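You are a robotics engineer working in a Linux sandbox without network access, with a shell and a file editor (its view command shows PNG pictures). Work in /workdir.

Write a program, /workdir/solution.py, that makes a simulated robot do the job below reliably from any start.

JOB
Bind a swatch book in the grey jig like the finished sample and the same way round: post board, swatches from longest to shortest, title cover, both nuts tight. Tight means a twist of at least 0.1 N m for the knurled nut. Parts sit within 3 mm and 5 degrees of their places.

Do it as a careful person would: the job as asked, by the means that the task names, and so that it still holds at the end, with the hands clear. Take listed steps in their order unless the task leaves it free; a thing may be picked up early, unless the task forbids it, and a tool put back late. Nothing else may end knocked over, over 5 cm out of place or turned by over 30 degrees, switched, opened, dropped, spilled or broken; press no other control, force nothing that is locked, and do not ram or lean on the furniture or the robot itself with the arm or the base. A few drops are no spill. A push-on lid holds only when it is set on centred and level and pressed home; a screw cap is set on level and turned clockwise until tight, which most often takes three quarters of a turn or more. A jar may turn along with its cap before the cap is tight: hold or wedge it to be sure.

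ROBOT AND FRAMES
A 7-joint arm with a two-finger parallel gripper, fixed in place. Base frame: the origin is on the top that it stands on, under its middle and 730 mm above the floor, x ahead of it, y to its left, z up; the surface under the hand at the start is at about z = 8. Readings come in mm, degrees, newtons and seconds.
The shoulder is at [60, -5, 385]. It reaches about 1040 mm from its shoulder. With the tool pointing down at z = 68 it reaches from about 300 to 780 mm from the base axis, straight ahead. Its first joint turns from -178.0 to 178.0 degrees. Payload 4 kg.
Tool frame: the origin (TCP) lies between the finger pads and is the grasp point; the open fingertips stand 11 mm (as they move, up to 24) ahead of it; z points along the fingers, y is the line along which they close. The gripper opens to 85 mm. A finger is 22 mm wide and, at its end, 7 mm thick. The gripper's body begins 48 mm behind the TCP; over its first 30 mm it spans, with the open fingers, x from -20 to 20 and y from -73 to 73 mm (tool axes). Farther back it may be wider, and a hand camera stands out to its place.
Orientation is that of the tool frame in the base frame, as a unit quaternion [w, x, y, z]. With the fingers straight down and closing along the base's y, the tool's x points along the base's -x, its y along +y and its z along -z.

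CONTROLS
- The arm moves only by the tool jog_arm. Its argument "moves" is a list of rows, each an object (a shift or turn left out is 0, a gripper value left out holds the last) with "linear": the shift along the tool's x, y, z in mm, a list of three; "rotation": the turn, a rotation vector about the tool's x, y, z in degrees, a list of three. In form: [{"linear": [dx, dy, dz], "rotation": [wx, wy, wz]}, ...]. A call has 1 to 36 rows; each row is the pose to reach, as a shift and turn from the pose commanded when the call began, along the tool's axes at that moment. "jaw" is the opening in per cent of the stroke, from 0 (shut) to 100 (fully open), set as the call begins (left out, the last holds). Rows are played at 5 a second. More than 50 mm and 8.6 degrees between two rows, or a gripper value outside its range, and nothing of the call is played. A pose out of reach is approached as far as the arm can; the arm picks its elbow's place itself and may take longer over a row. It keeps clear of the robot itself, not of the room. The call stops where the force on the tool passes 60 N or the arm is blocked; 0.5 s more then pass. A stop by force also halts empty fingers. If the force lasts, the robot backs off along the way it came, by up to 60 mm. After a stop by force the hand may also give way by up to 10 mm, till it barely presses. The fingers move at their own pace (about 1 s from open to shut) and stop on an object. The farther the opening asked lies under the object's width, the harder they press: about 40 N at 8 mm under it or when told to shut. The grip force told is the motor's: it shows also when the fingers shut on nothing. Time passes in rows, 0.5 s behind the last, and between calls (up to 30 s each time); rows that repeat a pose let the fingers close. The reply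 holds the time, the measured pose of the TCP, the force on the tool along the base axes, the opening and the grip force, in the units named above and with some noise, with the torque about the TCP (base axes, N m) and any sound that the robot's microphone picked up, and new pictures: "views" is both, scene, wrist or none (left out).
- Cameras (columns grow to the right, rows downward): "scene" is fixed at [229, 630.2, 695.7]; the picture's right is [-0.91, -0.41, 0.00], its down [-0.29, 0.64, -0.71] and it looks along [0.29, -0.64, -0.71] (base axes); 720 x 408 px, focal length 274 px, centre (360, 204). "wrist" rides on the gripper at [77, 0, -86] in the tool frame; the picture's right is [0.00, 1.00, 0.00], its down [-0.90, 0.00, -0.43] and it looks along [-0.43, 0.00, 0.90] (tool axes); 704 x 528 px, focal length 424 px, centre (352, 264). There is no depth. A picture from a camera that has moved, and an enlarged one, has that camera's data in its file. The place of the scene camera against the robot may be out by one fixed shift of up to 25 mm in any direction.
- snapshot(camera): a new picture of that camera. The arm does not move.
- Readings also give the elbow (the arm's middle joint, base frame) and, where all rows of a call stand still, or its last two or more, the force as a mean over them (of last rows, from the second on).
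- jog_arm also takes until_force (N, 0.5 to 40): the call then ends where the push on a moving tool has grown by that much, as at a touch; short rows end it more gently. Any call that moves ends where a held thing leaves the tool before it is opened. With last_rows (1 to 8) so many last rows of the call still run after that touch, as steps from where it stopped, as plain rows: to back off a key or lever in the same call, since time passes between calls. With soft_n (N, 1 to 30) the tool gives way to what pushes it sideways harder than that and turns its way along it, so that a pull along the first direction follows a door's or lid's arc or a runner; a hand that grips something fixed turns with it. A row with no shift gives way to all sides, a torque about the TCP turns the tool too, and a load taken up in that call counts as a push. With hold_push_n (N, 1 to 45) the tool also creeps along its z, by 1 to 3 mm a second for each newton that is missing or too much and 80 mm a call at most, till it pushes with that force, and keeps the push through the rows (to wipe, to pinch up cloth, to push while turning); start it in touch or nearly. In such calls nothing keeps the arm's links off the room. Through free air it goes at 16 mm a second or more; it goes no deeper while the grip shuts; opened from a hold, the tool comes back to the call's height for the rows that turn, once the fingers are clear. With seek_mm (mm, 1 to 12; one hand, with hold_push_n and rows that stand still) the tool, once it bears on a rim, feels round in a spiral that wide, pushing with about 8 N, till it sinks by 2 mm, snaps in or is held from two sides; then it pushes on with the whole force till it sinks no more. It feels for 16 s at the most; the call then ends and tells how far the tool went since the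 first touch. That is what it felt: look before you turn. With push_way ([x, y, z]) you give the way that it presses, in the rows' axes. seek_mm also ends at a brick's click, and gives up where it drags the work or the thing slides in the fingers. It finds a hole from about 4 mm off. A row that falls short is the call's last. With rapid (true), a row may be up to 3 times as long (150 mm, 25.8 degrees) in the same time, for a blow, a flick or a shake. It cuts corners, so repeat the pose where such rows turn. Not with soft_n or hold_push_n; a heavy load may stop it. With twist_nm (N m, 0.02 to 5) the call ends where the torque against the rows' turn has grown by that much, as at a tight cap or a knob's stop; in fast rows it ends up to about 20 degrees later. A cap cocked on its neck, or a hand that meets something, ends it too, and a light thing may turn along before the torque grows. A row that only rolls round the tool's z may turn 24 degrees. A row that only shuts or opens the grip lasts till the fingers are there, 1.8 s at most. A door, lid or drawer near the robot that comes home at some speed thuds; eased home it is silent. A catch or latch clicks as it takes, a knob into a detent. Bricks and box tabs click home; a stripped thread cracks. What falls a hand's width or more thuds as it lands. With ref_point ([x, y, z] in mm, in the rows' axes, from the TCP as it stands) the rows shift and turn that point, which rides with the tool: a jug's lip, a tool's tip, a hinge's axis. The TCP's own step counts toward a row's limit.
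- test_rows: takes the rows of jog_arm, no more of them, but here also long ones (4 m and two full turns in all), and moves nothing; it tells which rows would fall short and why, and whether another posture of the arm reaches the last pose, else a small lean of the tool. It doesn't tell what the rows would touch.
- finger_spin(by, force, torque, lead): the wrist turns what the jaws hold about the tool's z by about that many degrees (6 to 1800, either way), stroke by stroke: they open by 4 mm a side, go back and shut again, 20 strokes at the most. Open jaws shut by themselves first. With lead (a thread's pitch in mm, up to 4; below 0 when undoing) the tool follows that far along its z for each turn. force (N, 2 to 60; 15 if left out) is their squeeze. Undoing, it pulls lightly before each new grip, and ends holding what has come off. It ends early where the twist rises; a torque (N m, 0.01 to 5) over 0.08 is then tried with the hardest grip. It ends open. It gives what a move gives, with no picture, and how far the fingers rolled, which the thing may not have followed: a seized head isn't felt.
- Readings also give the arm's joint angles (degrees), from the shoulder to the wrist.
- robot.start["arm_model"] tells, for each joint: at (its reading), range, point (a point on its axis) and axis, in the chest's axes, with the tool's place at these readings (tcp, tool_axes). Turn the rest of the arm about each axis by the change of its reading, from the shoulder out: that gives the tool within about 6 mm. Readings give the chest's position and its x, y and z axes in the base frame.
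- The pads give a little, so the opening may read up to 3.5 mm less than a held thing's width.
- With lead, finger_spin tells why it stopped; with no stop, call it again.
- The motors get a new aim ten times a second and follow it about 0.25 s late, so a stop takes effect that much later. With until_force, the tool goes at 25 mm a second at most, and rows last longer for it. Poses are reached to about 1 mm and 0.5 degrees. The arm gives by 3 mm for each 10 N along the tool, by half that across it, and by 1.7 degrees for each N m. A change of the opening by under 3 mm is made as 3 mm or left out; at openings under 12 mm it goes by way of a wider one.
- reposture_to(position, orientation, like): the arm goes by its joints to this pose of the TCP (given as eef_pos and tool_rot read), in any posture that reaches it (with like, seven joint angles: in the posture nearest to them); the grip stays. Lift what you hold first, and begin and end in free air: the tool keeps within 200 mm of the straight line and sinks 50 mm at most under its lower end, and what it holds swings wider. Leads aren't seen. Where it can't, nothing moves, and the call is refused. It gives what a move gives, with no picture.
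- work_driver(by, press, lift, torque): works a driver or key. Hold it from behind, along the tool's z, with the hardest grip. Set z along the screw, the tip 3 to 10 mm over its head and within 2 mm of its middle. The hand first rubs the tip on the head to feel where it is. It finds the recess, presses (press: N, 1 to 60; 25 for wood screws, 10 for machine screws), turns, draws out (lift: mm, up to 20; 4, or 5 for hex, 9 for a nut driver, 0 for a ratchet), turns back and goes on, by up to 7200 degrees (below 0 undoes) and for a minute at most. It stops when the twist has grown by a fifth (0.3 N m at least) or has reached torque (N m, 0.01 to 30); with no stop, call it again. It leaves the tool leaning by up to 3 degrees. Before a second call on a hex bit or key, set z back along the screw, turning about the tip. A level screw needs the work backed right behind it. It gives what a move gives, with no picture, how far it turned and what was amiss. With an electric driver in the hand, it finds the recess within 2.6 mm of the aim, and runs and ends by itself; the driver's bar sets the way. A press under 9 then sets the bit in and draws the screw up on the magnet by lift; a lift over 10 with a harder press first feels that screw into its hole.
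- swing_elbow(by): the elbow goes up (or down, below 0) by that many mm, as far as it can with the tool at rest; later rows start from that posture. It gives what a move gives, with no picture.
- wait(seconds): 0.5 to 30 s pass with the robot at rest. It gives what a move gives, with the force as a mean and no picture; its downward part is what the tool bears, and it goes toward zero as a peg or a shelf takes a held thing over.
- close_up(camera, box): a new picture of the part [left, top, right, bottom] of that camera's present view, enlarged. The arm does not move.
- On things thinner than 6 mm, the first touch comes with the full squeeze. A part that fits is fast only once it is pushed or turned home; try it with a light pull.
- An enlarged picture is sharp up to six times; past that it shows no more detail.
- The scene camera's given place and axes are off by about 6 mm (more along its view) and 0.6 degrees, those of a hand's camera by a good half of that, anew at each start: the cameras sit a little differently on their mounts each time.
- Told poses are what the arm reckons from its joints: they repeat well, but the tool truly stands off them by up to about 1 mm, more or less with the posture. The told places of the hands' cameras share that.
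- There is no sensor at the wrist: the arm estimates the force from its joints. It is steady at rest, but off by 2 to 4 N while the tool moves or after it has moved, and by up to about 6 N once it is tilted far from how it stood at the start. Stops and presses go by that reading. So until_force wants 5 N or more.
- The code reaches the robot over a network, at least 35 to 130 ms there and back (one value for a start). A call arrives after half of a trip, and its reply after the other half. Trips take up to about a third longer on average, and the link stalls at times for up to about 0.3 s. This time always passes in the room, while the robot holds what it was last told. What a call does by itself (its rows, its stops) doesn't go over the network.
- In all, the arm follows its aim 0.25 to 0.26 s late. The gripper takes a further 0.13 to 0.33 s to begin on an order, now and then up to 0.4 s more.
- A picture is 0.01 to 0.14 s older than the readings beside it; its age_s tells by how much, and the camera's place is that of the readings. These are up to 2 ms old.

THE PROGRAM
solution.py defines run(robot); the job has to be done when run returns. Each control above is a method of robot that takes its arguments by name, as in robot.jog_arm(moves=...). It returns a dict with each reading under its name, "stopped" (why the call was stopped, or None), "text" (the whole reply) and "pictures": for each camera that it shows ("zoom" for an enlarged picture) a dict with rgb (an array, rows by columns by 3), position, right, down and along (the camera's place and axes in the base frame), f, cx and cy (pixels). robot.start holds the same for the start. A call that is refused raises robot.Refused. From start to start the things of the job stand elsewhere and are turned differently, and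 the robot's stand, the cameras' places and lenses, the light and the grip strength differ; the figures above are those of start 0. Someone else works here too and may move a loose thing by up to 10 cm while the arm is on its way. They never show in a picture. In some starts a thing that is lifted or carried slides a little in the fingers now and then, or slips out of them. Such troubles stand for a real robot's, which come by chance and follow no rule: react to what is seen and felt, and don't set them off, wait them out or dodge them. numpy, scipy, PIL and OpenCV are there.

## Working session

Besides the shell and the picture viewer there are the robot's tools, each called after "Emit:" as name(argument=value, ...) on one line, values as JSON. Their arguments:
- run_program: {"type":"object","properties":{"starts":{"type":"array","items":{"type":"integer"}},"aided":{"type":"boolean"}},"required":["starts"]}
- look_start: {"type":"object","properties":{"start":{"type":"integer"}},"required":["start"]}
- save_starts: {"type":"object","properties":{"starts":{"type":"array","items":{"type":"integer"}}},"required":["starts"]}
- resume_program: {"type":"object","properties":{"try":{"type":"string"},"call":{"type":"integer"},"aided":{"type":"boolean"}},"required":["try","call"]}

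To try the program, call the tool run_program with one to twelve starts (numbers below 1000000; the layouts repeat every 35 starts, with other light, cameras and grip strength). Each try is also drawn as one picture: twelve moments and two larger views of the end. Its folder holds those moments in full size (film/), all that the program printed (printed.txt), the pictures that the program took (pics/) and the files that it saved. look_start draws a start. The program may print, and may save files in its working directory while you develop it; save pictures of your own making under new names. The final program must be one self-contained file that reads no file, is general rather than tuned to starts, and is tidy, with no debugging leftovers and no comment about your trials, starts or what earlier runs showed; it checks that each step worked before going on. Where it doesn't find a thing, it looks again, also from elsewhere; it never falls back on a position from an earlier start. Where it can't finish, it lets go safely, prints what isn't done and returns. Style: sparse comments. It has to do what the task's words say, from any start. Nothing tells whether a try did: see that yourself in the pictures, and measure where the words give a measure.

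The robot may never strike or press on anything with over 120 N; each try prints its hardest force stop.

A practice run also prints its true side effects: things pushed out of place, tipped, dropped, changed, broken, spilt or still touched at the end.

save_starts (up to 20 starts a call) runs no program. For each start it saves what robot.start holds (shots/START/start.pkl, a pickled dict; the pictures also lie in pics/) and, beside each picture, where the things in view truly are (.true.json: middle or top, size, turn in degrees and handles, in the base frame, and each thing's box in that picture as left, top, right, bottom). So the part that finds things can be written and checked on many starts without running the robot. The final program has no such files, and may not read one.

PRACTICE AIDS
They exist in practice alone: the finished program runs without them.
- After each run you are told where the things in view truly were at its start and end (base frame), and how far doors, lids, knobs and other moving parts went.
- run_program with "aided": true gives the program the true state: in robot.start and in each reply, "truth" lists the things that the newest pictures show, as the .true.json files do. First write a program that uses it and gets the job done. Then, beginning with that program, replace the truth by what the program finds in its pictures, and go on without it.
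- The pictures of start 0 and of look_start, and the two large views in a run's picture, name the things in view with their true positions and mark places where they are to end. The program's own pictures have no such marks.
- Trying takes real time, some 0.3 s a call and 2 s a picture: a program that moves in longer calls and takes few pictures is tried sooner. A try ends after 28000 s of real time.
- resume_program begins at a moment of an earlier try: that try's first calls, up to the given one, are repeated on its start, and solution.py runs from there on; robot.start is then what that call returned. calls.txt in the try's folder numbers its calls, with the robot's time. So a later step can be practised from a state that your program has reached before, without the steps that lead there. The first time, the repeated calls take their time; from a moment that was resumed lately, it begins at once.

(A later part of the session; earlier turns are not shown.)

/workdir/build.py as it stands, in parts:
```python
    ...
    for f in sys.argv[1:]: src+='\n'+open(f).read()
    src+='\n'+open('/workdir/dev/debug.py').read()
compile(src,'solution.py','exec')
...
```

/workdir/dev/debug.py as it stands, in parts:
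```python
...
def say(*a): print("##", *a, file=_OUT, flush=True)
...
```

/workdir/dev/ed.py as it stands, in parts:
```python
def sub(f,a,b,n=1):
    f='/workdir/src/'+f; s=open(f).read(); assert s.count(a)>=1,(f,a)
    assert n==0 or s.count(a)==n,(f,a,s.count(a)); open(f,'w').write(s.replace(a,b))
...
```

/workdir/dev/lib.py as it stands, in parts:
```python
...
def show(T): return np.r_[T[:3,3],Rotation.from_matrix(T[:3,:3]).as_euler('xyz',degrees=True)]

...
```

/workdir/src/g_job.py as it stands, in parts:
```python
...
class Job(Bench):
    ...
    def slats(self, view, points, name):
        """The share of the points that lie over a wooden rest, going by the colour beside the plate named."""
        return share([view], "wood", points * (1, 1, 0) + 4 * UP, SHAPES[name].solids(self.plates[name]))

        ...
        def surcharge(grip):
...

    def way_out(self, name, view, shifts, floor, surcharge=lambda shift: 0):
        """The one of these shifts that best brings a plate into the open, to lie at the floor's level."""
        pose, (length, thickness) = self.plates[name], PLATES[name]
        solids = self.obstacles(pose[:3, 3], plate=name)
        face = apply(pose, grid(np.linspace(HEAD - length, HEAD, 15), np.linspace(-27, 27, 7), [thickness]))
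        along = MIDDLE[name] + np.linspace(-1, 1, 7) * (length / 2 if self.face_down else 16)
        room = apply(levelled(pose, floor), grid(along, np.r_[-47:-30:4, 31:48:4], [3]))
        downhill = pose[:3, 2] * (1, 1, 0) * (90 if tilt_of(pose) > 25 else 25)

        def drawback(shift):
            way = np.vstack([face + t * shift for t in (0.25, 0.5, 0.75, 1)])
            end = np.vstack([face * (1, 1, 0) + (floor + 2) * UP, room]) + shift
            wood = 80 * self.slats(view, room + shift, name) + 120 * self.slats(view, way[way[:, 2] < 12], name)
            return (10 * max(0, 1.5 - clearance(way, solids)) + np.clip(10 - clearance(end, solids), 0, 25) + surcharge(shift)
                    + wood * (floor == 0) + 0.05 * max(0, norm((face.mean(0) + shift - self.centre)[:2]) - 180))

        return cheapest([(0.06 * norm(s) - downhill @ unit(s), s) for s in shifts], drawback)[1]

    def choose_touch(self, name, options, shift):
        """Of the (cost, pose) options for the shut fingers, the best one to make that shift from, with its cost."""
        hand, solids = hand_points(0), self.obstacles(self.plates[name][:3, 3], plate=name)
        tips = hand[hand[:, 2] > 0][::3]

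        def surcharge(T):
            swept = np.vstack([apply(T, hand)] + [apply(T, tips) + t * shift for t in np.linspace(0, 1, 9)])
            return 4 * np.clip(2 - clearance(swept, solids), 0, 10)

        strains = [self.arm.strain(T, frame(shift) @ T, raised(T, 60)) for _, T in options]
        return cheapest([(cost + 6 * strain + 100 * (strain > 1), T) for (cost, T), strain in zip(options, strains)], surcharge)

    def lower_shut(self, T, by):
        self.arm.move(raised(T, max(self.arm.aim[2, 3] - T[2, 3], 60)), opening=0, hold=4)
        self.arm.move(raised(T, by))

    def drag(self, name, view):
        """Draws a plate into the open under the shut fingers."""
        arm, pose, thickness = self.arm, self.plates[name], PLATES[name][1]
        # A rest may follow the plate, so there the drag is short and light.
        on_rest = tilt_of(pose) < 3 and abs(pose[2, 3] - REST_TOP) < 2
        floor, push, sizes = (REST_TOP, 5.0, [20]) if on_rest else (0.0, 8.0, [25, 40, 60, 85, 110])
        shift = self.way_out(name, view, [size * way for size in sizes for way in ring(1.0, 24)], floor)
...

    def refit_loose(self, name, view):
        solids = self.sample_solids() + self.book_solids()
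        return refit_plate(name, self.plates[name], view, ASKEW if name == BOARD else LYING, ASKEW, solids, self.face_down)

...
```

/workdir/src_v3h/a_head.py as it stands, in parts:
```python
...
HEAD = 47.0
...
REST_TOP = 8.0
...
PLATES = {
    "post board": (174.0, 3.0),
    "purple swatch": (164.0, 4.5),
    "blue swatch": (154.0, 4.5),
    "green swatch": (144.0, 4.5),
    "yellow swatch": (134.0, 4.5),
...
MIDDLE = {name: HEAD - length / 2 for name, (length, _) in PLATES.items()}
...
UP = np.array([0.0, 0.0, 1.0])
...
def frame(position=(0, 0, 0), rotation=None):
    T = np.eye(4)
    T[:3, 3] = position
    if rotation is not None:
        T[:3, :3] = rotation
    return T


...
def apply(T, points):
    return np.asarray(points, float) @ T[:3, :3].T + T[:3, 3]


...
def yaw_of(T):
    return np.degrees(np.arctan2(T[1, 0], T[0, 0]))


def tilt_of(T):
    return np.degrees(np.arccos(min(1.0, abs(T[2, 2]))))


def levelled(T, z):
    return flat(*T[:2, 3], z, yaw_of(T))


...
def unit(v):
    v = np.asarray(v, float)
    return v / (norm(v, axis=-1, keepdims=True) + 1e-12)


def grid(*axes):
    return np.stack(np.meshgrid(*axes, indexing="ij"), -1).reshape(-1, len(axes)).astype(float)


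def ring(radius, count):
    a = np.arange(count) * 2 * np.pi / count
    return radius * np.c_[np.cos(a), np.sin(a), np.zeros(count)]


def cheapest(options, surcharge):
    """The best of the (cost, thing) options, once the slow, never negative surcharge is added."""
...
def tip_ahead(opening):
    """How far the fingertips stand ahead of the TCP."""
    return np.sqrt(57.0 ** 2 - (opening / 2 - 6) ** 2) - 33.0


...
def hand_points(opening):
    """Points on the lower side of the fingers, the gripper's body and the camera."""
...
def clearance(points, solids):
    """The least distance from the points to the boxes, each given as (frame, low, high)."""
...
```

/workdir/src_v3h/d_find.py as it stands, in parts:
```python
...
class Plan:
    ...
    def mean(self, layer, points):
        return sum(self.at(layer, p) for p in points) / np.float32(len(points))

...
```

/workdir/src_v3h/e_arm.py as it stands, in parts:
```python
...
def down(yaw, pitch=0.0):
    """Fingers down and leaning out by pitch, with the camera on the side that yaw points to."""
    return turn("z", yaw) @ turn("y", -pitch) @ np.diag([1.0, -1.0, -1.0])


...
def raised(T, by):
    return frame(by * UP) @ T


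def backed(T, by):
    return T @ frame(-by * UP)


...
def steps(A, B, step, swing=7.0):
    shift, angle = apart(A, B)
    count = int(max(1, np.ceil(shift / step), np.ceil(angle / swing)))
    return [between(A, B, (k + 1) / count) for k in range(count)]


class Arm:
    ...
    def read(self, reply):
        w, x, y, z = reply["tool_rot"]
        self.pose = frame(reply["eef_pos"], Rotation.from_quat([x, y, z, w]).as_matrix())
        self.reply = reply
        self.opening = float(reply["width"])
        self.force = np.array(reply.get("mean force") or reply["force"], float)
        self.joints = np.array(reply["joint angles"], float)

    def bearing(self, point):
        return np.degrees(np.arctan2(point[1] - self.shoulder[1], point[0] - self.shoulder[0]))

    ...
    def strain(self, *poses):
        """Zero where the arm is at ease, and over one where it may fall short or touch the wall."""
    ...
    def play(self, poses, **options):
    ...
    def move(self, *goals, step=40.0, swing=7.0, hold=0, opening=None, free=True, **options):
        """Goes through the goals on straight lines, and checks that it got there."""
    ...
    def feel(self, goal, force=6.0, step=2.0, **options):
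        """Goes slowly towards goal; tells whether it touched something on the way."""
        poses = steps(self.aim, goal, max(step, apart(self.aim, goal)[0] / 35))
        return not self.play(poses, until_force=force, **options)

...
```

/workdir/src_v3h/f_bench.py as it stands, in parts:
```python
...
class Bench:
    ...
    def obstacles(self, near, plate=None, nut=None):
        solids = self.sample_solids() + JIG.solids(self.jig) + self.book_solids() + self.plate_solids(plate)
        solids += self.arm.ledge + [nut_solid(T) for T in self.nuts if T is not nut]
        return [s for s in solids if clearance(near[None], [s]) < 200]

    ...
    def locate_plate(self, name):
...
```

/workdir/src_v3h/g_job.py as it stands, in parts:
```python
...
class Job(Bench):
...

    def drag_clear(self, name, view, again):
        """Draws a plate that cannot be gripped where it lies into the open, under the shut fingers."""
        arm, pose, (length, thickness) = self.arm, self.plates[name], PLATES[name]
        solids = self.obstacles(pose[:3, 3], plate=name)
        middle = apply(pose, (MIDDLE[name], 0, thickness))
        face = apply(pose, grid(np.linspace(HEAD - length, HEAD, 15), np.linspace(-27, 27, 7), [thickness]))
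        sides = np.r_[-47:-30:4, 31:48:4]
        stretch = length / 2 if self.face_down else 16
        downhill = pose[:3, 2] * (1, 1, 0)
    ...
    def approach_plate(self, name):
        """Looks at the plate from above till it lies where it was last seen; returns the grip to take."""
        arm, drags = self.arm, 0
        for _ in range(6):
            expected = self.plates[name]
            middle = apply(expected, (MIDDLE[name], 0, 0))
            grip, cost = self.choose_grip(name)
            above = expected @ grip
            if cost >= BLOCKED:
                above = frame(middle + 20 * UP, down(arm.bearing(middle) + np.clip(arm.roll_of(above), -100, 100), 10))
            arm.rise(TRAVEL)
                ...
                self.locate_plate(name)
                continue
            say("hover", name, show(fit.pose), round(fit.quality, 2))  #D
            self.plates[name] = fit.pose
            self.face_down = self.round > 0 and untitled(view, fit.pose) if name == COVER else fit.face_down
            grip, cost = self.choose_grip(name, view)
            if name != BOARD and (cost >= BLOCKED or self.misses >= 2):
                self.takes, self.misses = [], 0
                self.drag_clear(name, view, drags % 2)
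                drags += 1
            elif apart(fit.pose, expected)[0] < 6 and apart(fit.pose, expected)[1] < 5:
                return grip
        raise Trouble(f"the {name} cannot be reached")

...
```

```bash
cd /workdir; for d in $(ls runs | tail -6); do echo == $d; grep "^## \(hover\|shove\|drag\|TROUBLE\|lane\)\|until_force': 6.0.*w 0.0" runs/$d/log.txt | sed -e 's/  */ /g; s/ M \[.*q \[[^]]*\]//' | cut -c1-130; done
```

```text
== 035_start74
## hover title cover [556.68 173.56 25.52 -67.84 0.08 -0.17] 0.87
## shove [493.23 162.41 34.18 180. 0. 23.83] [100.62 44.45 0. ]
7 jog_arm {'moves': 14, 'until_force': 6.0} t 448.3 [495.2, 163.7, 61.0] F [-1.9, -1.0, 3.8] stopped in row 4: the force on the to
9 jog_arm {'moves': 30, 'until_force': 6.0} t 450.9 [502.6, 167.1, 62.1] F [-2.2, 0.9, 0.0] stopped in row 5: the force on the too
## hover title cover [563. 177.28 23.51 -60.21 0.08 -0.53] 0.9
## shove [626.42 174.96 34.18 180. 0. 65.47] [-54.58 24.91 -0. ]
17 jog_arm {'moves': 10, 'until_force': 6.0} t 474.9 [626.8, 174.2, 32.7] F [-0.8, 1.0, 2.0] 
18 jog_arm {'moves': 17, 'until_force': 6.0} t 476.2 [625.0, 175.7, 34.1] F [0.5, 0.0, 1.4] stopped in row 3: the force on the too
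## hover title cover [562.92 179.56 22.98 -57.14 0.04 0.19] 0.86
## shove [499.45 184.32 24.68 180. 0. 114.19] [100.34 45.07 0. ]
26 jog_arm {'moves': 10, 'until_force': 6.0} t 509.2 [499.2, 184.4, 31.9] F [-1.4, 0.6, 2.9] stopped in row 8: the force on the to
28 jog_arm {'moves': 30, 'until_force': 6.0} t 516.7 [605.6, 233.0, 33.7] F [-1.7, -0.5, -0.1] 
## hover title cover [598.42 198.38 8. -17.76 0.15 5.85] 0.83
## drag [599.51 187.92 38.2 180. 0. 19.69] [10.35 38.64 0. ]
35 jog_arm {'moves': 19, 'until_force': 6.0} t 537.2 [598.9, 188.2, 39.9] F [-1.4, 1.5, 2.4] stopped in row 15: the force on the t
## hover title cover [598.75 199.99 7.9 -17.05 -0.13 6.56] 0.82
## TROUBLE ('title cover',) the fingers missed the title cover
## hover title cover [599.05 201.33 7.26 -16.89 0.36 8.74] 0.77
## shove [534.69 202.33 24.68 180. 0. 32.74] [50.47 32.45 0. ]
53 jog_arm {'moves': 10, 'until_force': 6.0} t 583.0 [534.0, 201.9, 24.8] F [-1.0, 0.8, 1.3] 
54 jog_arm {'moves': 17, 'until_force': 6.0} t 587.0 [591.4, 238.6, 24.0] F [-1.9, 1.1, 0.0] 
## hover title cover [640.28 202.94 4.17 -8.75 0.01 -21.1 ] 0.79
## hover title cover [640.57 202.67 4.16 -8.89 0.05 -21.09] 0.76
== 036_start22
## hover title cover [548.01 181.36 21.33 -54.21 -0.2 0.22] 0.79
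## shove [611.45 166.19 24.68 180. 0. 66.22] [-100.66 44.36 -0. ]
## TROUBLE ('title cover',) the arm fell short
## hover title cover [547.72 192.99 11.14 -23.5 -0.49 -1.96] 0.64
## shove [ 611.52 201.19 24.68 -180. 0. 154.04] [-98.9 48.15 -0. ]
15 jog_arm {'moves': 10, 'until_force': 6.0} t 507.7 [611.3, 201.4, 23.9] F [1.8, -0.4, 2.5] 
16 jog_arm {'moves': 30, 'until_force': 6.0} t 511.6 [561.3, 227.6, 25.5] F [2.2, 2.9, 0.4] stopped in row 17: the force on the to
## hover title cover [506.52 201.2 4.36 -8.24 1.27 9.72] 0.75
## shove [572.31 193.43 24.68 180. 0. 75.72] [-106.6 27.13 -0. ]
25 jog_arm {'moves': 11, 'until_force': 6.0} t 543.6 [571.3, 194.2, 24.1] F [0.5, 0.6, 2.6] 
26 jog_arm {'moves': 30, 'until_force': 6.0} t 544.9 [568.8, 195.4, 24.7] F [1.8, 2.0, 2.0] stopped in row 3: the force on the too
## hover title cover [506.45 202.49 4.61 -8.03 1.13 10.19] 0.73
## shove [439.51 216.44 24.68 180. 0. -13.81] [ 58.26 -14.33 0. ]
34 jog_arm {'moves': 10, 'until_force': 6.0} t 570.8 [439.9, 216.0, 24.1] F [1.3, 0.4, 0.8] 
35 jog_arm {'moves': 17, 'until_force': 6.0} t 574.4 [490.8, 203.9, 24.0] F [-0.1, 0.9, 1.7] stopped in row 15: the force on the t
## hover title cover [550.75 195.69 4.8 -11.8 -0.29 -0.43] 0.75
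## drag [550.74 196.3 31.42 180. 0. 22.3 ] [-95.26 55. 0. ]
43 jog_arm {'moves': 18, 'until_force': 6.0} t 593.6 [550.3, 196.7, 33.2] F [1.0, -0.7, 4.5] stopped in row 14: the force on the t
## hover title cover [546.42 196.77 4.13 -12.11 0.56 -0.35] 0.7
## shove [ 609.89 201.42 24.68 -180. 0. 155.65] [-100.21 45.35 -0. ]
55 jog_arm {'moves': 10, 'until_force': 6.0} t 649.8 [610.3, 201.9, 23.9] F [-1.9, 0.7, 2.5] 
56 jog_arm {'moves': 30, 'until_force': 6.0} t 653.4 [562.8, 223.0, 24.7] F [2.1, 1.2, 0.2] stopped in row 15: the force on the to
## TROUBLE ('title cover',) the title cover cannot be reached
## hover title cover [506.02 207.19 4.07 -7.72 1.31 8.84] 0.78
## shove [439.43 222.7 24.68 180. 0. -15.16] [106.17 -28.76 0. ]
66 jog_arm {'moves': 10, 'until_force': 6.0} t 679.6 [439.3, 222.1, 24.7] F [0.2, -0.6, 2.9] 
67 jog_arm {'moves': 30, 'until_force': 6.0} t 686.2 [552.1, 192.1, 25.2] F [-2.4, 3.6, 1.8] 
## hover title cover [608.97 210.76 4.25 -6.42 2.48 23.3 ] 0.72
== 037_start13
## hover title cover [537.15 203.6 4.85 -8.73 -0.97 -4.42] 0.77
## shove [602.77 214.64 24.68 180. 0. 7.58] [-84.26 -11.22 -0. ]
5 jog_arm {'moves': 11, 'until_force': 6.0} t 557.2 [602.4, 214.8, 24.5] F [0.0, -0.8, -0.1] 
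6 jog_arm {'moves': 24, 'until_force': 6.0} t 560.3 [566.9, 210.6, 25.0] F [-1.1, -0.5, 0.5] stopped in row 12: the force on the t
## hover title cover [509.69 200.06 4.78 -9.42 0.61 2.8 ] 0.79
## shove [574.71 194.06 24.68 180. 0. 80.8 ] [-108.59 17.58 -0. ]
14 jog_arm {'moves': 10, 'until_force': 6.0} t 584.8 [575.1, 194.5, 24.2] F [-1.0, -0.1, -0.3] 
15 jog_arm {'moves': 30, 'until_force': 6.0} t 586.4 [568.7, 195.9, 25.2] F [-0.7, -0.2, -1.6] stopped in row 5: the force on the 
## hover title cover [509.34 201.15 4.57 -9.14 0.7 3.63] 0.79
## shove [444.41 222.66 24.68 180. 0. -20.37] [ 56.25 -20.89 0. ]
23 jog_arm {'moves': 10, 'until_force': 6.0} t 610.4 [444.6, 223.2, 25.0] F [-0.4, -0.1, 0.2] 
24 jog_arm {'moves': 17, 'until_force': 6.0} t 614.1 [491.4, 205.6, 23.8] F [-1.4, -1.2, 0.6] stopped in row 15: the force on the 
## hover title cover [551.18 197.86 4.85 -10.87 0.2 -0.47] 0.81
## drag [551.19 198.43 31.48 180. 0. 22.56] [-24.15 -6.47 0. ]
32 jog_arm {'moves': 18, 'until_force': 6.0} t 635.2 [551.2, 198.7, 32.7] F [-1.4, -0.3, 1.5] stopped in row 14: the force on the 
## hover title cover [539.94 195.13 4.69 -10.99 0.24 -0.01] 0.88
## shove [604.94 213.36 24.68 180. 0. -0.01] [-85. 0.01 -0. ]
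40 jog_arm {'moves': 11, 'until_force': 6.0} t 659.1 [604.7, 213.3, 23.6] F [0.5, -0.4, -0.1] 
41 jog_arm {'moves': 24, 'until_force': 6.0} t 662.3 [567.4, 214.4, 25.3] F [2.5, -0.2, -2.0] stopped in row 12: the force on the 
## hover title cover [510.78 198.48 5.18 -11.06 0.07 1.13] 0.79
## shove [446.84 222.79 24.68 180. 0. -22.87] [ 55.28 -23.32 0. ]
49 jog_arm {'moves': 10, 'until_force': 6.0} t 685.5 [447.4, 222.4, 24.5] F [1.4, -0.6, -0.4] 
50 jog_arm {'moves': 17, 'until_force': 6.0} t 689.0 [491.1, 203.1, 23.9] F [-0.6, -1.8, -0.1] stopped in row 14: the force on the
## TROUBLE ('title cover',) the title cover cannot be reached
## hover title cover [551.42 196.83 4.58 -11.46 0.22 -0.53] 0.85
## shove [486.8 194.28 24.68 180. 0. 11.47] [107.8 21.88 0. ]
59 jog_arm {'moves': 10, 'until_force': 6.0} t 712.2 [486.6, 195.3, 24.7] F [0.5, -0.5, -0.1] 
60 jog_arm {'moves': 30, 'until_force': 6.0} t 713.7 [492.2, 197.0, 24.9] F [-1.3, -0.4, -0.6] stopped in row 4: the force on the 
## hover title cover [551.46 197.37 4.85 -10.77 -0.03 -1.05] 0.79
## shove [616.45 218.18 24.68 180. 0. -79.05] [-108. -20.9 -0. ]
68 jog_arm {'moves': 10, 'until_force': 6.0} t 738.9 [616.8, 218.6, 24.6] F [-0.7, -1.1, 0.4] 
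69 jog_arm {'moves': 30, 'until_force': 6.0} t 742.7 [563.7, 210.0, 26.5] F [0.8, 0.7, 0.9] stopped in row 16: the force on the to
## hover title cover [510.99 192.72 5.5 -11.1 0.11 -0.02] 0.7
## shove [574.44 197.73 24.68 180. 0. 65.98] [-100.48 44.77 -0. ]
77 jog_arm {'moves': 10, 'until_force': 6.0} t 769.1 [574.2, 198.0, 24.4] F [-0.8, -0.1, -0.8] 
78 jog_arm {'moves': 30, 'until_force': 6.0} t 770.8 [566.0, 203.6, 25.8] F [0.4, 0.4, -1.1] stopped in row 5: the force on the to
## hover title cover [511.3 193.65 5.29 -11.4 0.1 0.52] 0.85
## drag [511.3 194.24 31.91 180. 0. 23.89] [-73.61 42.5 0. ]
86 jog_arm {'moves': 18, 'until_force': 6.0} t 792.9 [511.3, 194.8, 33.0] F [0.2, -1.3, 0.5] stopped in row 15: the force on the t
## hover title cover [510.34 197.07 5.23 -10.6 0.48 2.66] 0.86
## shove [445.77 219.67 24.68 180. 0. -21.34] [ 55.89 -21.83 0. ]
94 jog_arm {'moves': 11, 'until_force': 6.0} t 825.2 [445.3, 219.5, 25.1] F [0.0, -1.0, -0.8] 
95 jog_arm {'moves': 17, 'until_force': 6.0} t 828.9 [491.3, 200.8, 24.8] F [-0.9, 0.3, -0.5] stopped in row 15: the force on the 
## hover title cover [551.01 193.91 5.62 -11.41 -0.3 -0.87] 0.83
## shove [616.28 211.17 24.68 180. 0. -0.87] [-109.99 1.66 -0. ]
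103 jog_arm {'moves': 11, 'until_force': 6.0} t 854.1 [616.2, 211.2, 28.9] F [0.0, -0.7, 1.1] stopped in row 11: the force on the 
105 jog_arm {'moves': 30, 'until_force': 6.0} t 861.5 [497.3, 213.0, 32.0] F [0.4, -0.7, -0.2] 
## TROUBLE ('title cover',) the title cover cannot be reached
## hover title cover [550.91 194.08 5.11 -11.14 0.05 -0.87] 0.88
## shove [616.18 211.34 24.68 180. 0. -0.87] [-109.99 1.67 -0. ]
113 jog_arm {'moves': 10, 'until_force': 6.0} t 888.5 [617.0, 211.6, 28.8] F [-1.7, -1.2, 4.5] 
114 jog_arm {'moves': 30, 'until_force': 6.0} t 890.6 [598.4, 210.6, 28.8] F [0.8, -0.7, 0.0] stopped in row 7: the force on the t
## hover title cover [539.15 196.78 4.91 -11.65 0.3 0.09] 0.81
## shove [474.16 197.29 24.68 180. 0. 0.09] [60. 0.1 0. ]
122 jog_arm {'moves': 10, 'until_force': 6.0} t 915.5 [474.3, 197.7, 24.7] F [-0.7, -0.1, 0.3] 
123 jog_arm {'moves': 17, 'until_force': 6.0} t 917.6 [492.4, 198.5, 23.8] F [-0.8, 0.1, -0.1] stopped in row 8: the force on the 
## hover title cover [551.29 197.96 4.75 -10.85 -0.15 -0.59] 0.85
## shove [486.29 199.19 24.68 180. 0. -0.59] [60. -0.61 0. ]
131 jog_arm {'moves': 11, 'until_force': 6.0} t 942.8 [487.0, 199.7, 24.7] F [-0.7, -1.3, -0.2] 
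132 jog_arm {'moves': 17, 'until_force': 6.0} t 944.3 [492.9, 199.8, 24.4] F [-1.4, -0.7, -0.4] stopped in row 4: the force on the
## hover title cover [551.71 198.45 5.09 -10.33 0.08 -1.22] 0.82
## drag [551.72 198.99 31.72 180. 0. 22.6 ] [-24.15 -6.47 0. ]
140 jog_arm {'moves': 18, 'until_force': 6.0} t 967.4 [551.6, 199.4, 32.4] F [0.4, 0.4, -0.3] stopped in row 15: the force on the 
## hover title cover [542.88 196.26 4.69 -11.27 0.39 -0.12] 0.89
## shove [607.92 214.36 24.68 180. 0. -0.12] [-85. 0.19 -0. ]
148 jog_arm {'moves': 10, 'until_force': 6.0} t 991.4 [607.6, 214.8, 24.3] F [-1.6, -1.0, 0.6] 
149 jog_arm {'moves': 24, 'until_force': 6.0} t 994.6 [567.1, 215.3, 25.7] F [0.8, -2.3, 0.2] stopped in row 13: the force on the 
## hover title cover [510.16 200.29 4.42 -9.75 0.69 1.65] 0.76
## shove [575.05 193.01 24.68 180. 0. 79.65] [-108.21 19.75 -0. ]
157 jog_arm {'moves': 10, 'until_force': 6.0} t 1018.6 [574.6, 193.9, 24.5] F [0.5, -0.9, -0.8] 
158 jog_arm {'moves': 30, 'until_force': 6.0} t 1020.1 [569.0, 195.0, 25.8] F [0.1, -0.6, 0.1] stopped in row 5: the force on the 
## TROUBLE ('title cover',) the title cover cannot be reached
== 038_start72
## hover red swatch [557.74 179.59 21.44 -50.4 0.04 0.03] 0.94
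## shove [484.29 183.36 34.18 180. 0. 114.03] [100.47 44.79 0. ]
5 jog_arm {'moves': 10, 'until_force': 6.0} t 516.0 [484.6, 183.0, 33.7] F [2.3, -1.2, 1.6] 
6 jog_arm {'moves': 30, 'until_force': 6.0} t 522.6 [591.2, 231.3, 32.9] F [1.5, -2.2, 1.9] 
## hover red swatch [602. 202.56 5.27 -8.71 0.57 4.88] 0.94
## hover red swatch [602.09 203.05 5.46 -8.72 0.52 4.91] 0.93
== 039_start76
## hover purple swatch [544.65 108.18 6.44 14.35 0. -0.78] 0.92
## shove [409.76 87.71 24.68 180. 0. 11.22] [107.9 21.41 0. ]
5 jog_arm {'moves': 10, 'until_force': 6.0} t 127.2 [409.7, 88.8, 23.8] F [0.9, -0.1, 3.1] 
6 jog_arm {'moves': 30, 'until_force': 6.0} t 133.8 [526.2, 110.9, 24.5] F [-1.3, -0.3, 1.1] 
## hover purple swatch [654.53 126.42 0.2 -0.09 -0.24 6.41] 0.96
== 040_start70
## hover pink swatch [548.13 86.17 17.85 -38.55 -0.05 -0.19] 0.95
## shove [464.72 96. 24.68 180. 0. 113.81] [100.63 44.42 0. ]
5 jog_arm {'moves': 10, 'until_force': 6.0} t 456.1 [464.6, 94.9, 24.5] F [0.7, 2.0, -0.3] 
6 jog_arm {'moves': 30, 'until_force': 6.0} t 462.7 [572.2, 143.8, 24.6] F [2.8, -0.2, -0.3] 
## hover pink swatch [641.09 95.74 4.93 -9.16 -0.19 -16.95] 0.91
## hover pink swatch [641.31 95.8 5.6 -8.89 -0.52 -16.88] 0.88
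```

```bash
cd /workdir; cp src_v3h/g_job.py src/g_job.py; cat > /tmp/e3.py <<'EOF'
s=open('/workdir/src/g_job.py').read()
a=s.index('    def drag_clear(self'); b=s.index('    def refit_loose(self')
new='''    def way_out(self, name, view, shifts, floor, surcharge=lambda shift: 0):
        """The one of these shifts that best brings a plate into the open, to lie at the floor's level."""
        pose, (length, thickness) = self.plates[name], PLATES[name]
        solids = self.obstacles(pose[:3, 3], plate=name)
        face = apply(pose, grid(np.linspace(HEAD - length, HEAD, 15), np.linspace(-27, 27, 7), [thickness]))
        along = MIDDLE[name] + np.linspace(-1, 1, 7) * (length / 2 if self.face_down else 16)
        room = apply(levelled(pose, floor), grid(along, np.r_[-47:-30:4, 31:48:4], [3]))
        downhill = pose[:3, 2] * (1, 1, 0) * (90 if tilt_of(pose) > 25 else 25)

        def drawback(shift):
            way = np.vstack([face + t * shift for t in (0.25, 0.5, 0.75, 1)])
            end = np.vstack([face * (1, 1, 0) + (floor + 2) * UP, room]) + shift
            wood = 80 * self.slats(view, room + shift, name) + 120 * self.slats(view, way[way[:, 2] < 12], name)
            return (10 * max(0, -clearance(way, solids)) + np.clip(10 - clearance(end, solids), 0, 25) + surcharge(shift)
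                    + wood * (floor == 0) + 0.05 * max(0, norm((face.mean(0) + shift - self.centre)[:2]) - 180))

        return cheapest([(0.06 * norm(s) - downhill @ unit(s), s) for s in shifts], drawback)[1]

    def choose_touch(self, name, options, shift):
        """Of the (cost, pose) options for the shut fingers, the best one to make that shift from, with its cost."""
        hand, solids = hand_points(0), self.obstacles(self.plates[name][:3, 3], plate=name)
        strains = [self.arm.strain(T, frame(shift) @ T, raised(T, 60)) for _, T in options]
        options = [(cost + 6 * strain + 100 * (strain > 1), T) for (cost, T), strain in zip(options, strains)]
        return cheapest(options, lambda T: sum(4 * np.clip(3 - clearance(apply(T, hand) + t * shift, solids), 0, 10)
                                               for t in (0, 0.25)))

    def bear_along(self, T, shift, way, force):
        """Brings the shut fingers down to T, and shifts them while they keep pushing that way."""
        arm = self.arm
        arm.move(raised(T, max(arm.aim[2, 3] - T[2, 3], 60)), opening=0, hold=4)
        arm.move(raised(T, 40))
        arm.feel(raised(T, 12 * way[2]))
        arm.play(steps(arm.aim, frame(shift) @ arm.aim, 3.2), hold_push_n=force, push_way=(way @ T[:3, :3]).tolist())
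        arm.aim = arm.pose
        arm.move(frame(-3 * way) @ arm.aim, raised(arm.aim, 35))

    def drag(self, name, view):
        """Draws a plate into the open under the shut fingers; returns its shift."""
        arm, pose, thickness = self.arm, self.plates[name], PLATES[name][1]
        # A rest may follow the plate, so there the drag is short and light.
        on_rest = tilt_of(pose) < 3 and abs(pose[2, 3] - REST_TOP) < 2
        floor, force, sizes = (REST_TOP, 5.0, [20]) if on_rest else (0.0, 8.0, [25, 40, 60, 85, 110])
        shift = self.way_out(name, view, [size * way for size in sizes for way in ring(1.0, 24)], floor)
        options = []
        for along, across, roll, pitch in grid([0, -20, 20], range(-18, 19, 6), range(-90, 91, 30), [0, -15, 15, -30, 30]):
            spot = apply(pose, (MIDDLE[name] + along, across, thickness))
            T = backed(frame(spot, down(arm.bearing(spot) + roll, pitch)), tip_ahead(0))
            # The fingers slide off a slope unless they press high.
            options.append((0.1 * np.hypot(along, across) - 0.6 * spot[2] + 0.2 * abs(pitch) + 0.01 * abs(roll), T))
        T = self.choose_touch(name, options, shift)[1]
        say("drag", show(T), shift)  #D
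        self.bear_along(T, shift, -UP, force)
        return shift

    def swing(self, name, view):
        """Swings one end of a leaning plate downhill, with the shut fingers pushing on that end; returns its shift."""
        pose, (length, thickness) = self.plates[name], PLATES[name]
        axis = unit(pose[:3, 0] * (1, 1, 0))
        aside = -np.sign(pose[2, 1]) * np.cross(UP, axis)
        tip = grid([-11, 0, 11], [-7, 0, 7], [tip_ahead(0)])

        def touch(shift):
            options = []
            for across, height, quarter in grid(range(-18, 19, 6), [1, 10.5, 17.5], range(0, 360, 90)):
                spot = apply(pose, (MIDDLE[name] - np.sign(shift @ axis) * (length / 2 + 15), across, thickness))
                if height == 1 or height < spot[2] - 2:
                    T = backed(frame((*spot[:2], height), down(yaw_of(pose) + quarter)), tip_ahead(0))
                    wood = 60 * self.slats(view, apply(T, tip), name) * (height < REST_TOP)
                    options.append((0.2 * abs(across) + 0.2 * height + 2 * (quarter % 180 == 0) + wood, T))
            return self.choose_touch(name, options, shift)

        shift = self.way_out(name, view, [35 * (aside + axis), 35 * (aside - axis)], 0.0, lambda shift: touch(shift)[0])
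        T = touch(shift)[1]
        say("swing", show(T), shift)  #D
        self.bear_along(T, 50 * aside, np.sign(shift @ axis) * axis, 6.0)
        return shift

'''
s=s[:a]+new+s[b:]
s=s.replace('''                self.drag_clear(name, view, drags % 2)
                drags += 1
''','''                leans = abs(fit.pose[2, 1]) > 0.09 and moves % 3 < 2
                self.plates[name] = frame((self.swing if leans else self.drag)(name, view)) @ fit.pose
                self.locate_plate(name)
                moves += 1
''').replace("arm, drags = self.arm, 0","arm, moves = self.arm, 0")
open('/workdir/src/g_job.py','w').write(s)
EOF
python3 /tmp/e3.py; python3 build.py dev/resume.py; grep -n "def approach_plate" -A36 src/g_job.py | tail -14
```

```text
2207 lines
252-            grip, cost = self.choose_grip(name, view)
253-            if name != BOARD and (cost >= BLOCKED or self.misses >= 2):
254-                self.takes, self.misses = [], 0
255-                leans = abs(fit.pose[2, 1]) > 0.09 and moves % 3 < 2
256-                self.plates[name] = frame((self.swing if leans else self.drag)(name, view)) @ fit.pose
257-                self.locate_plate(name)
258-                moves += 1
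259-            elif apart(fit.pose, expected)[0] < 6 and apart(fit.pose, expected)[1] < 5:
260-                return grip
261-        raise Trouble(f"the {name} cannot be reached")
262-
263-    def pick_plate(self, name):
264-        """Takes a swatch by its long edges, or the board by its inner post; returns the grip."""
265-        arm, thickness = self.arm, PLATES[name][1]
```

Emit:
resume_program(try="023_start13", call=264, aided=true)

```text
start 13: the program ran to its end; ended at 632 s after 36 calls; force stops 0; side effects: none; picture: runs/041_start13/film.png
truly, at the start (base frame, mm): post board middle [426.0, 268.0, 28.0], turned 65.0 degrees; paper swatch middle [306.0, 102.0, 10.0], turned -171.0 degrees; paper swatch middle [781.0, 238.0, 10.0], turned 178.0 degrees; paper swatch middle [279.0, 268.0, 10.0], turned -171.0 degrees; paper swatch middle [774.0, 70.0, 10.0], turned 178.0 degrees; paper swatch middle [319.0, 19.0, 10.0], turned -171.0 degrees; paper swatch middle [785.0, 322.0, 10.0], turned 178.0 degrees; paper swatch middle [778.0, 154.0, 10.0], turned 178.0 degrees; title cover middle [292.0, 185.0, 10.0], turned -171.0 degrees; knurled nut middle [619.0, 193.0, 6.0], turned -101.0 degrees; knurled nut middle [562.0, 233.0, 6.0], turned -108.0 degrees; slat rest middle [530.0, 320.0, 4.0], turned -180.0 degrees; slat rest middle [299.0, 144.0, 4.0], turned -171.0 degrees; finished sample middle [521.0, -20.0, 37.0], turned -159.0 degrees; slat rest middle [779.0, 196.0, 4.0], turned 178.0 degrees
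truly, at the end (base frame, mm): post board middle [530.0, 140.0, 31.0], turned -180.0 degrees; paper swatch middle [535.0, 140.0, 13.0], turned -180.0 degrees; paper swatch middle [541.0, 140.0, 18.0], turned -180.0 degrees; paper swatch middle [546.0, 140.0, 22.0], turned 180.0 degrees; paper swatch middle [551.0, 140.0, 26.0], turned 180.0 degrees; paper swatch middle [556.0, 141.0, 31.0], turned 180.0 degrees; paper swatch middle [561.0, 141.0, 35.0], turned 180.0 degrees; paper swatch middle [566.0, 140.0, 40.0], turned 180.0 degrees; title cover middle [571.0, 140.0, 44.0], turned -180.0 degrees; knurled nut middle [620.0, 192.0, 6.0], turned -100.0 degrees; knurled nut middle [563.0, 270.0, 6.0], turned -107.0 degrees; finished sample middle [521.0, -20.0, 37.0], turned -159.0 degrees; slat rest middle [530.0, 320.0, 4.0], turned -180.0 degrees; slat rest middle [780.0, 196.0, 4.0], turned 178.0 degrees; slat rest middle [299.0, 144.0, 4.0], turned -171.0 degrees
The swatch book is bound and both nuts are tight.
```

Emit:
resume_program(try="026_start74", call=207, aided=true)

```text
start 74: the program ran to its end; ended at 697 s after 94 calls; force stops 0; side effects: none; picture: runs/042_start74/film.png
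truly, at the start (base frame, mm): post board middle [512.0, 288.0, 31.0], turned 165.0 degrees; paper swatch middle [331.0, 107.0, 10.0], turned -178.0 degrees; paper swatch middle [728.0, 171.0, 10.0], turned 180.0 degrees; paper swatch middle [326.0, 275.0, 10.0], turned -178.0 degrees; paper swatch middle [728.0, 3.0, 10.0], turned 180.0 degrees; paper swatch middle [333.0, 23.0, 10.0], turned -178.0 degrees; paper swatch middle [729.0, 255.0, 10.0], turned 180.0 degrees; paper swatch middle [728.0, 87.0, 10.0], turned 180.0 degrees; title cover middle [328.0, 191.0, 10.0], turned -178.0 degrees; knurled nut middle [835.0, 192.0, 6.0], turned 52.0 degrees; knurled nut middle [510.0, 80.0, 6.0], turned 122.0 degrees; slat rest middle [512.0, 288.0, 4.0], turned 165.0 degrees; slat rest middle [329.0, 149.0, 4.0], turned -178.0 degrees
truly, at the end (base frame, mm): post board middle [530.0, 140.0, 31.0], turned 180.0 degrees; paper swatch middle [535.0, 140.0, 13.0], turned 180.0 degrees; paper swatch middle [540.0, 140.0, 18.0], turned 180.0 degrees; paper swatch middle [545.0, 139.0, 22.0], turned 180.0 degrees; paper swatch middle [550.0, 140.0, 26.0], turned 180.0 degrees; paper swatch middle [556.0, 140.0, 31.0], turned 180.0 degrees; paper swatch middle [561.0, 140.0, 35.0], turned 179.0 degrees; paper swatch middle [566.0, 139.0, 40.0], turned 180.0 degrees; title cover middle [571.0, 140.0, 44.0], turned 180.0 degrees; knurled nut middle [510.0, 80.0, 6.0], turned 122.0 degrees; slat rest middle [728.0, 129.0, 4.0], turned 180.0 degrees; finished sample middle [522.0, -43.0, 37.0], turned -175.0 degrees; slat rest middle [512.0, 311.0, 4.0], turned 175.0 degrees; slat rest middle [321.0, 149.0, 4.0], turned -176.0 degrees
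The swatch book is bound and both nuts are tight.
```

Emit:
resume_program(try="024_start22", call=243, aided=true)

```text
start 22: the program ran to its end; ended at 591 s after 52 calls; force stops 0; side effects: none; picture: runs/043_start22/film.png
truly, at the start (base frame, mm): post board middle [543.0, 329.0, 31.0], turned -156.0 degrees; paper swatch middle [312.0, 150.0, 10.0], turned -177.0 degrees; paper swatch middle [738.0, 209.0, 10.0], turned -164.0 degrees; paper swatch middle [304.0, 318.0, 10.0], turned -177.0 degrees; paper swatch middle [783.0, 47.0, 10.0], turned -164.0 degrees; paper swatch middle [316.0, 66.0, 10.0], turned -177.0 degrees; paper swatch middle [715.0, 290.0, 10.0], turned -164.0 degrees; paper swatch middle [760.0, 128.0, 10.0], turned -164.0 degrees; title cover middle [308.0, 234.0, 10.0], turned -177.0 degrees; knurled nut middle [611.0, 78.0, 6.0], turned 84.0 degrees; knurled nut middle [597.0, 227.0, 6.0], turned 176.0 degrees; slat rest middle [310.0, 192.0, 4.0], turned -177.0 degrees; slat rest middle [530.0, 320.0, 4.0], turned 180.0 degrees
truly, at the end (base frame, mm): post board middle [530.0, 140.0, 31.0], turned -180.0 degrees; paper swatch middle [535.0, 140.0, 13.0], turned 180.0 degrees; paper swatch middle [540.0, 141.0, 18.0], turned 180.0 degrees; paper swatch middle [545.0, 140.0, 22.0], turned 179.0 degrees; paper swatch middle [550.0, 140.0, 26.0], turned 180.0 degrees; paper swatch middle [556.0, 140.0, 31.0], turned -180.0 degrees; paper swatch middle [560.0, 141.0, 35.0], turned -180.0 degrees; paper swatch middle [565.0, 140.0, 40.0], turned -180.0 degrees; title cover middle [571.0, 140.0, 44.0], turned -180.0 degrees; knurled nut middle [611.0, 78.0, 6.0], turned 84.0 degrees; knurled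 nut middle [598.0, 257.0, 6.0], turned 160.0 degrees; finished sample middle [511.0, 4.0, 37.0], turned -178.0 degrees; slat rest middle [749.0, 168.0, 4.0], turned -164.0 degrees; slat rest middle [530.0, 320.0, 4.0], turned -180.0 degrees; slat rest middle [310.0, 192.0, 4.0], turned -177.0 degrees
The swatch book is bound and both nuts are tight.
```

```bash
cd /workdir; for d in $(ls runs | tail -3); do echo == $d; grep -B1 "hold_push" runs/$d/log.txt >/dev/null; grep "^## \(hover\|swing\|drag\|TROUBLE\|lane\)\|hold_push" runs/$d/log.txt | sed -e "s/  */ /g; s/ M \[.*q \[[^]]*\]//; s/, 'push_way[^]]*\]//" | cut -c1-130; done
```

```text
== 041_start13
## hover title cover [537.12 203.65 4.77 -8.73 -0.95 -4.44] 0.78
## swing [475.3 208.91 24.68 180. 0. 85.56] [37.61 32.18 0. ]
6 jog_arm {'moves': 16, 'hold_push_n': 6.0} t 560.6 [506.6, 256.8, 25.0] F [-1.2, -0.7, 0.6] 
## hover title cover [549.8 207.12 4.86 -7.75 -1.6 -10.71] 0.83
## hover title cover [550. 206.85 4.74 -7.82 -1.57 -10.67] 0.86
## swing [489.09 218.74 24.68 180. 0. 79.33] [40.88 27.91 0. ]
15 jog_arm {'moves': 16, 'hold_push_n': 6.0} t 596.3 [529.7, 262.0, 24.8] F [-0.6, -0.7, 0.7] 
## hover title cover [570.89 219.44 4.45 -4.22 -2.99 -33.52] 0.81
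== 042_start74
## hover title cover [556.66 173.6 25.57 -67.85 0.13 -0.15] 0.87
## swing [494.66 181.07 34.18 180. 0. 89.85] [35.09 34.91 -0. ]
8 jog_arm {'moves': 16, 'hold_push_n': 6.0} t 451.5 [515.5, 231.8, 34.4] F [-1.8, -0.7, 1.0] 
## hover title cover [556.65 173.5 25.31 -67.85 0.04 -0.17] 0.88
## swing [494.66 180.98 34.18 180. 0. 89.83] [35.1 34.9 -0. ]
16 jog_arm {'moves': 16, 'hold_push_n': 6.0} t 477.6 [517.3, 230.3, 34.1] F [-1.6, 0.3, -0.4] 
## hover title cover [557.38 173.83 25.1 -67.26 0.09 -0.17] 0.88
## drag [558.53 175.66 65.74 180. 15. 79.36] [ 0. 25. 0.]
24 jog_arm {'moves': 8, 'hold_push_n': 8.0} t 501.9 [558.8, 200.7, 59.4] F [-1.3, 1.2, 1.0] 
## hover title cover [557.94 185.88 19.14 -44.68 -0.08 -0.53] 0.85
## swing [496.05 197.09 24.68 180. 0. 89.47] [35.32 34.68 0. ]
32 jog_arm {'moves': 16, 'hold_push_n': 6.0} t 526.2 [514.7, 247.5, 24.6] F [-1.6, -0.2, 0.2] 
## hover title cover [559.34 189.58 14.61 -32.47 -0.02 -0.26] 0.75
## swing [497.37 196.53 24.68 180. 0. 89.74] [35.16 34.84 0. ]
40 jog_arm {'moves': 16, 'hold_push_n': 6.0} t 550.7 [515.8, 246.1, 25.3] F [-1.3, -0.9, -1.0] 
## hover title cover [563.2 193.96 9.03 -19.73 -0.16 0.02] 0.79
## drag [563.19 183.67 39.59 180. 0. 80.57] [42.43 42.43 0. ]
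48 jog_arm {'moves': 19, 'hold_push_n': 8.0} t 579.3 [606.3, 226.4, 30.4] F [-2.7, -0.2, 4.7] 
## TROUBLE ('title cover',) the title cover cannot be reached
## hover title cover [570.05 200.96 7.43 -16.61 0.31 -0.03] 0.87
## swing [508.06 201.85 24.68 180. 0. 89.97] [35.02 34.98 -0. ]
57 jog_arm {'moves': 16, 'hold_push_n': 6.0} t 607.9 [526.8, 252.1, 24.4] F [-1.7, -0.3, 0.5] 
## hover title cover [575.7 204.16 4.85 -9.23 -0.49 -1.88] 0.78
## swing [513.72 206.68 24.68 180. 0. 88.12] [36.13 33.83 0. ]
65 jog_arm {'moves': 16, 'hold_push_n': 6.0} t 638.1 [534.8, 256.3, 24.8] F [-1.1, 0.6, 0.5] 
## hover title cover [582.03 206.94 4.56 -7.73 -0.87 -6.22] 0.83
## drag [582.03 207.34 31.22 180. 0. 22.16] [42.43 42.43 0. ]
73 jog_arm {'moves': 19, 'hold_push_n': 8.0} t 664.3 [626.3, 248.9, 26.8] F [-3.7, -2.3, 7.7] 
## hover title cover [615.88 238.77 0.17 -0.05 -0.07 -1.64] 0.9
== 043_start22
## hover title cover [548.27 181.32 21.65 -54.18 0.05 0.19] 0.87
## swing [610.26 183.95 41.18 180. 0. 90.19] [-35.11 34.89 0. ]
6 jog_arm {'moves': 16, 'hold_push_n': 6.0} t 470.6 [580.7, 234.1, 40.7] F [3.0, 0.0, -0.4] 
## hover title cover [544.39 183.52 20.99 -51.52 0.01 0.08] 0.83
## swing [606.38 193.42 24.68 180. 0. 90.08] [-35.05 34.95 0. ]
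14 jog_arm {'moves': 16, 'hold_push_n': 6.0} t 495.9 [578.6, 243.3, 25.5] F [1.9, -1.2, 3.1] 
## hover title cover [529.38 195.33 4.73 -10.92 0.88 2.02] 0.76
## drag [529.4 195.9 31.36 180. 0. 23.17] [-95.26 55. 0. ]
22 jog_arm {'moves': 35, 'hold_push_n': 8.0} t 527.1 [436.4, 250.1, 24.1] F [4.7, -0.8, 8.3] 
## hover title cover [520.8 199.97 4.05 -10.01 -0.21 0.02] 0.74
## swing [ 582.78 194.6 24.68 -180. 0. 90.02] [-35.01 34.99 0. ]
30 jog_arm {'moves': 16, 'hold_push_n': 6.0} t 554.5 [548.6, 244.9, 24.5] F [0.0, 0.1, 2.8] 
## hover title cover [499.31 214.8 4.04 -5.78 2.07 19.36] 0.8
## hover title cover [499.27 214.86 4.28 -5.78 2.13 19.39] 0.79
```

```bash
cd /workdir; python3 - <<'EOF'
import sys; sys.path.insert(0,'/workdir/dev')
from ed import *
sub('g_job.py','''        arm.feel(raised(T, 12 * way[2]))
        arm.play(steps(arm.aim, frame(shift) @ arm.aim, 3.2), hold_push_n=force, push_way=(way @ T[:3, :3]).tolist())
''','''        if not arm.feel(T):
            arm.feel(frame(20 * way) @ T)
        rows = [frame(t * shift) @ arm.aim for t in np.linspace(0, 1, 34)]
        arm.play(rows, hold_push_n=force, push_way=(way @ T[:3, :3]).tolist())
''')
EOF
python3 build.py dev/resume.py; grep -n "def bear_along" -A13 src/g_job.py
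```

```text
2209 lines
174:    def bear_along(self, T, shift, way, force):
175-        """Brings the shut fingers down to T, and shifts them while they keep pushing that way."""
176-        arm = self.arm
177-        arm.move(raised(T, max(arm.aim[2, 3] - T[2, 3], 60)), opening=0, hold=4)
178-        arm.move(raised(T, 40))
179-        if not arm.feel(T):
180-            arm.feel(frame(20 * way) @ T)
181-        rows = [frame(t * shift) @ arm.aim for t in np.linspace(0, 1, 34)]
182-        arm.play(rows, hold_push_n=force, push_way=(way @ T[:3, :3]).tolist())
183-        arm.aim = arm.pose
184-        arm.move(frame(-3 * way) @ arm.aim, raised(arm.aim, 35))
185-
186-    def drag(self, name, view):
187-        """Draws a plate into the open under the shut fingers; returns its shift."""
```

Emit:
resume_program(try="023_start13", call=264, aided=true)

```text
start 13: the program ran to its end; ended at 601 s after 28 calls; force stops 0; side effects: none; picture: runs/044_start13/film.png
truly, at the start (base frame, mm): post board middle [426.0, 268.0, 28.0], turned 65.0 degrees; paper swatch middle [306.0, 102.0, 10.0], turned -171.0 degrees; paper swatch middle [781.0, 238.0, 10.0], turned 178.0 degrees; paper swatch middle [279.0, 268.0, 10.0], turned -171.0 degrees; paper swatch middle [774.0, 70.0, 10.0], turned 178.0 degrees; paper swatch middle [319.0, 19.0, 10.0], turned -171.0 degrees; paper swatch middle [785.0, 322.0, 10.0], turned 178.0 degrees; paper swatch middle [778.0, 154.0, 10.0], turned 178.0 degrees; title cover middle [292.0, 185.0, 10.0], turned -171.0 degrees; knurled nut middle [619.0, 193.0, 6.0], turned -101.0 degrees; knurled nut middle [562.0, 233.0, 6.0], turned -108.0 degrees; slat rest middle [530.0, 320.0, 4.0], turned -180.0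 degrees; slat rest middle [299.0, 144.0, 4.0], turned -171.0 degrees; finished sample middle [521.0, -20.0, 37.0], turned -159.0 degrees; slat rest middle [779.0, 196.0, 4.0], turned 178.0 degrees
truly, at the end (base frame, mm): post board middle [530.0, 140.0, 31.0], turned -180.0 degrees; paper swatch middle [535.0, 140.0, 13.0], turned 180.0 degrees; paper swatch middle [541.0, 140.0, 18.0], turned -180.0 degrees; paper swatch middle [546.0, 140.0, 22.0], turned 180.0 degrees; paper swatch middle [551.0, 140.0, 26.0], turned 180.0 degrees; paper swatch middle [556.0, 141.0, 31.0], turned 180.0 degrees; paper swatch middle [561.0, 141.0, 35.0], turned 180.0 degrees; paper swatch middle [566.0, 140.0, 40.0], turned -180.0 degrees; title cover middle [571.0, 139.0, 44.0], turned 180.0 degrees; knurled nut middle [643.0, 193.0, 6.0], turned -100.0 degrees; knurled nut middle [563.0, 276.0, 6.0], turned -116.0 degrees; finished sample middle [521.0, -20.0, 37.0], turned -159.0 degrees; slat rest middle [530.0, 323.0, 4.0], turned -178.0 degrees; slat rest middle [780.0, 196.0, 4.0], turned 178.0 degrees; slat rest middle [299.0, 144.0, 4.0], turned -171.0 degrees
The swatch book is bound and both nuts are tight.
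```

Emit:
resume_program(try="026_start74", call=207, aided=true)

```text
start 74: the program ran to its end; ended at 527 s after 39 calls; force stops 0; side effects: none; picture: runs/045_start74/film.png
truly, at the start (base frame, mm): post board middle [512.0, 288.0, 31.0], turned 165.0 degrees; paper swatch middle [331.0, 107.0, 10.0], turned -178.0 degrees; paper swatch middle [728.0, 171.0, 10.0], turned 180.0 degrees; paper swatch middle [326.0, 275.0, 10.0], turned -178.0 degrees; paper swatch middle [728.0, 3.0, 10.0], turned 180.0 degrees; paper swatch middle [333.0, 23.0, 10.0], turned -178.0 degrees; paper swatch middle [729.0, 255.0, 10.0], turned 180.0 degrees; paper swatch middle [728.0, 87.0, 10.0], turned 180.0 degrees; title cover middle [328.0, 191.0, 10.0], turned -178.0 degrees; knurled nut middle [835.0, 192.0, 6.0], turned 52.0 degrees; knurled nut middle [510.0, 80.0, 6.0], turned 122.0 degrees; slat rest middle [512.0, 288.0, 4.0], turned 165.0 degrees; slat rest middle [329.0, 149.0, 4.0], turned -178.0 degrees
truly, at the end (base frame, mm): post board middle [530.0, 140.0, 31.0], turned 180.0 degrees; paper swatch middle [535.0, 140.0, 13.0], turned 180.0 degrees; paper swatch middle [540.0, 140.0, 18.0], turned 180.0 degrees; paper swatch middle [545.0, 139.0, 22.0], turned 180.0 degrees; paper swatch middle [550.0, 141.0, 26.0], turned 180.0 degrees; paper swatch middle [556.0, 140.0, 31.0], turned 180.0 degrees; paper swatch middle [561.0, 140.0, 35.0], turned 179.0 degrees; paper swatch middle [566.0, 139.0, 40.0], turned 180.0 degrees; title cover middle [570.0, 140.0, 44.0], turned -180.0 degrees; knurled nut middle [510.0, 80.0, 6.0], turned 122.0 degrees; slat rest middle [728.0, 129.0, 4.0], turned 180.0 degrees; slat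 rest middle [511.0, 301.0, 4.0], turned 169.0 degrees; finished sample middle [522.0, -43.0, 37.0], turned -175.0 degrees; slat rest middle [321.0, 149.0, 4.0], turned -176.0 degrees
The swatch book is bound and both nuts are tight.
```

Emit:
resume_program(try="024_start22", call=243, aided=true)

```text
start 22: the program ran to its end; ended at 627 s after 66 calls; force stops 0; side effects: none; picture: runs/046_start22/film.png
truly, at the start (base frame, mm): post board middle [543.0, 329.0, 31.0], turned -156.0 degrees; paper swatch middle [312.0, 150.0, 10.0], turned -177.0 degrees; paper swatch middle [738.0, 209.0, 10.0], turned -164.0 degrees; paper swatch middle [304.0, 318.0, 10.0], turned -177.0 degrees; paper swatch middle [783.0, 47.0, 10.0], turned -164.0 degrees; paper swatch middle [316.0, 66.0, 10.0], turned -177.0 degrees; paper swatch middle [715.0, 290.0, 10.0], turned -164.0 degrees; paper swatch middle [760.0, 128.0, 10.0], turned -164.0 degrees; title cover middle [308.0, 234.0, 10.0], turned -177.0 degrees; knurled nut middle [611.0, 78.0, 6.0], turned 84.0 degrees; knurled nut middle [597.0, 227.0, 6.0], turned 176.0 degrees; slat rest middle [310.0, 192.0, 4.0], turned -177.0 degrees; slat rest middle [530.0, 320.0, 4.0], turned 180.0 degrees
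truly, at the end (base frame, mm): post board middle [530.0, 140.0, 31.0], turned -180.0 degrees; paper swatch middle [535.0, 140.0, 13.0], turned -180.0 degrees; paper swatch middle [540.0, 141.0, 18.0], turned 180.0 degrees; paper swatch middle [545.0, 140.0, 22.0], turned 179.0 degrees; paper swatch middle [550.0, 140.0, 26.0], turned 180.0 degrees; paper swatch middle [556.0, 140.0, 31.0], turned -179.0 degrees; paper swatch middle [560.0, 141.0, 35.0], turned -180.0 degrees; paper swatch middle [565.0, 140.0, 40.0], turned -180.0 degrees; title cover middle [571.0, 140.0, 44.0], turned 180.0 degrees; knurled nut middle [611.0, 78.0, 6.0], turned 84.0 degrees; knurled nut middle [585.0, 238.0, 10.0], turned -93.0 degrees; finished sample middle [511.0, 4.0, 37.0], turned -178.0 degrees; slat rest middle [749.0, 168.0, 4.0], turned -164.0 degrees; slat rest middle [530.0, 320.0, 4.0], turned -180.0 degrees; slat rest middle [310.0, 192.0, 4.0], turned -177.0 degrees
The swatch book is bound and both nuts are tight.
```

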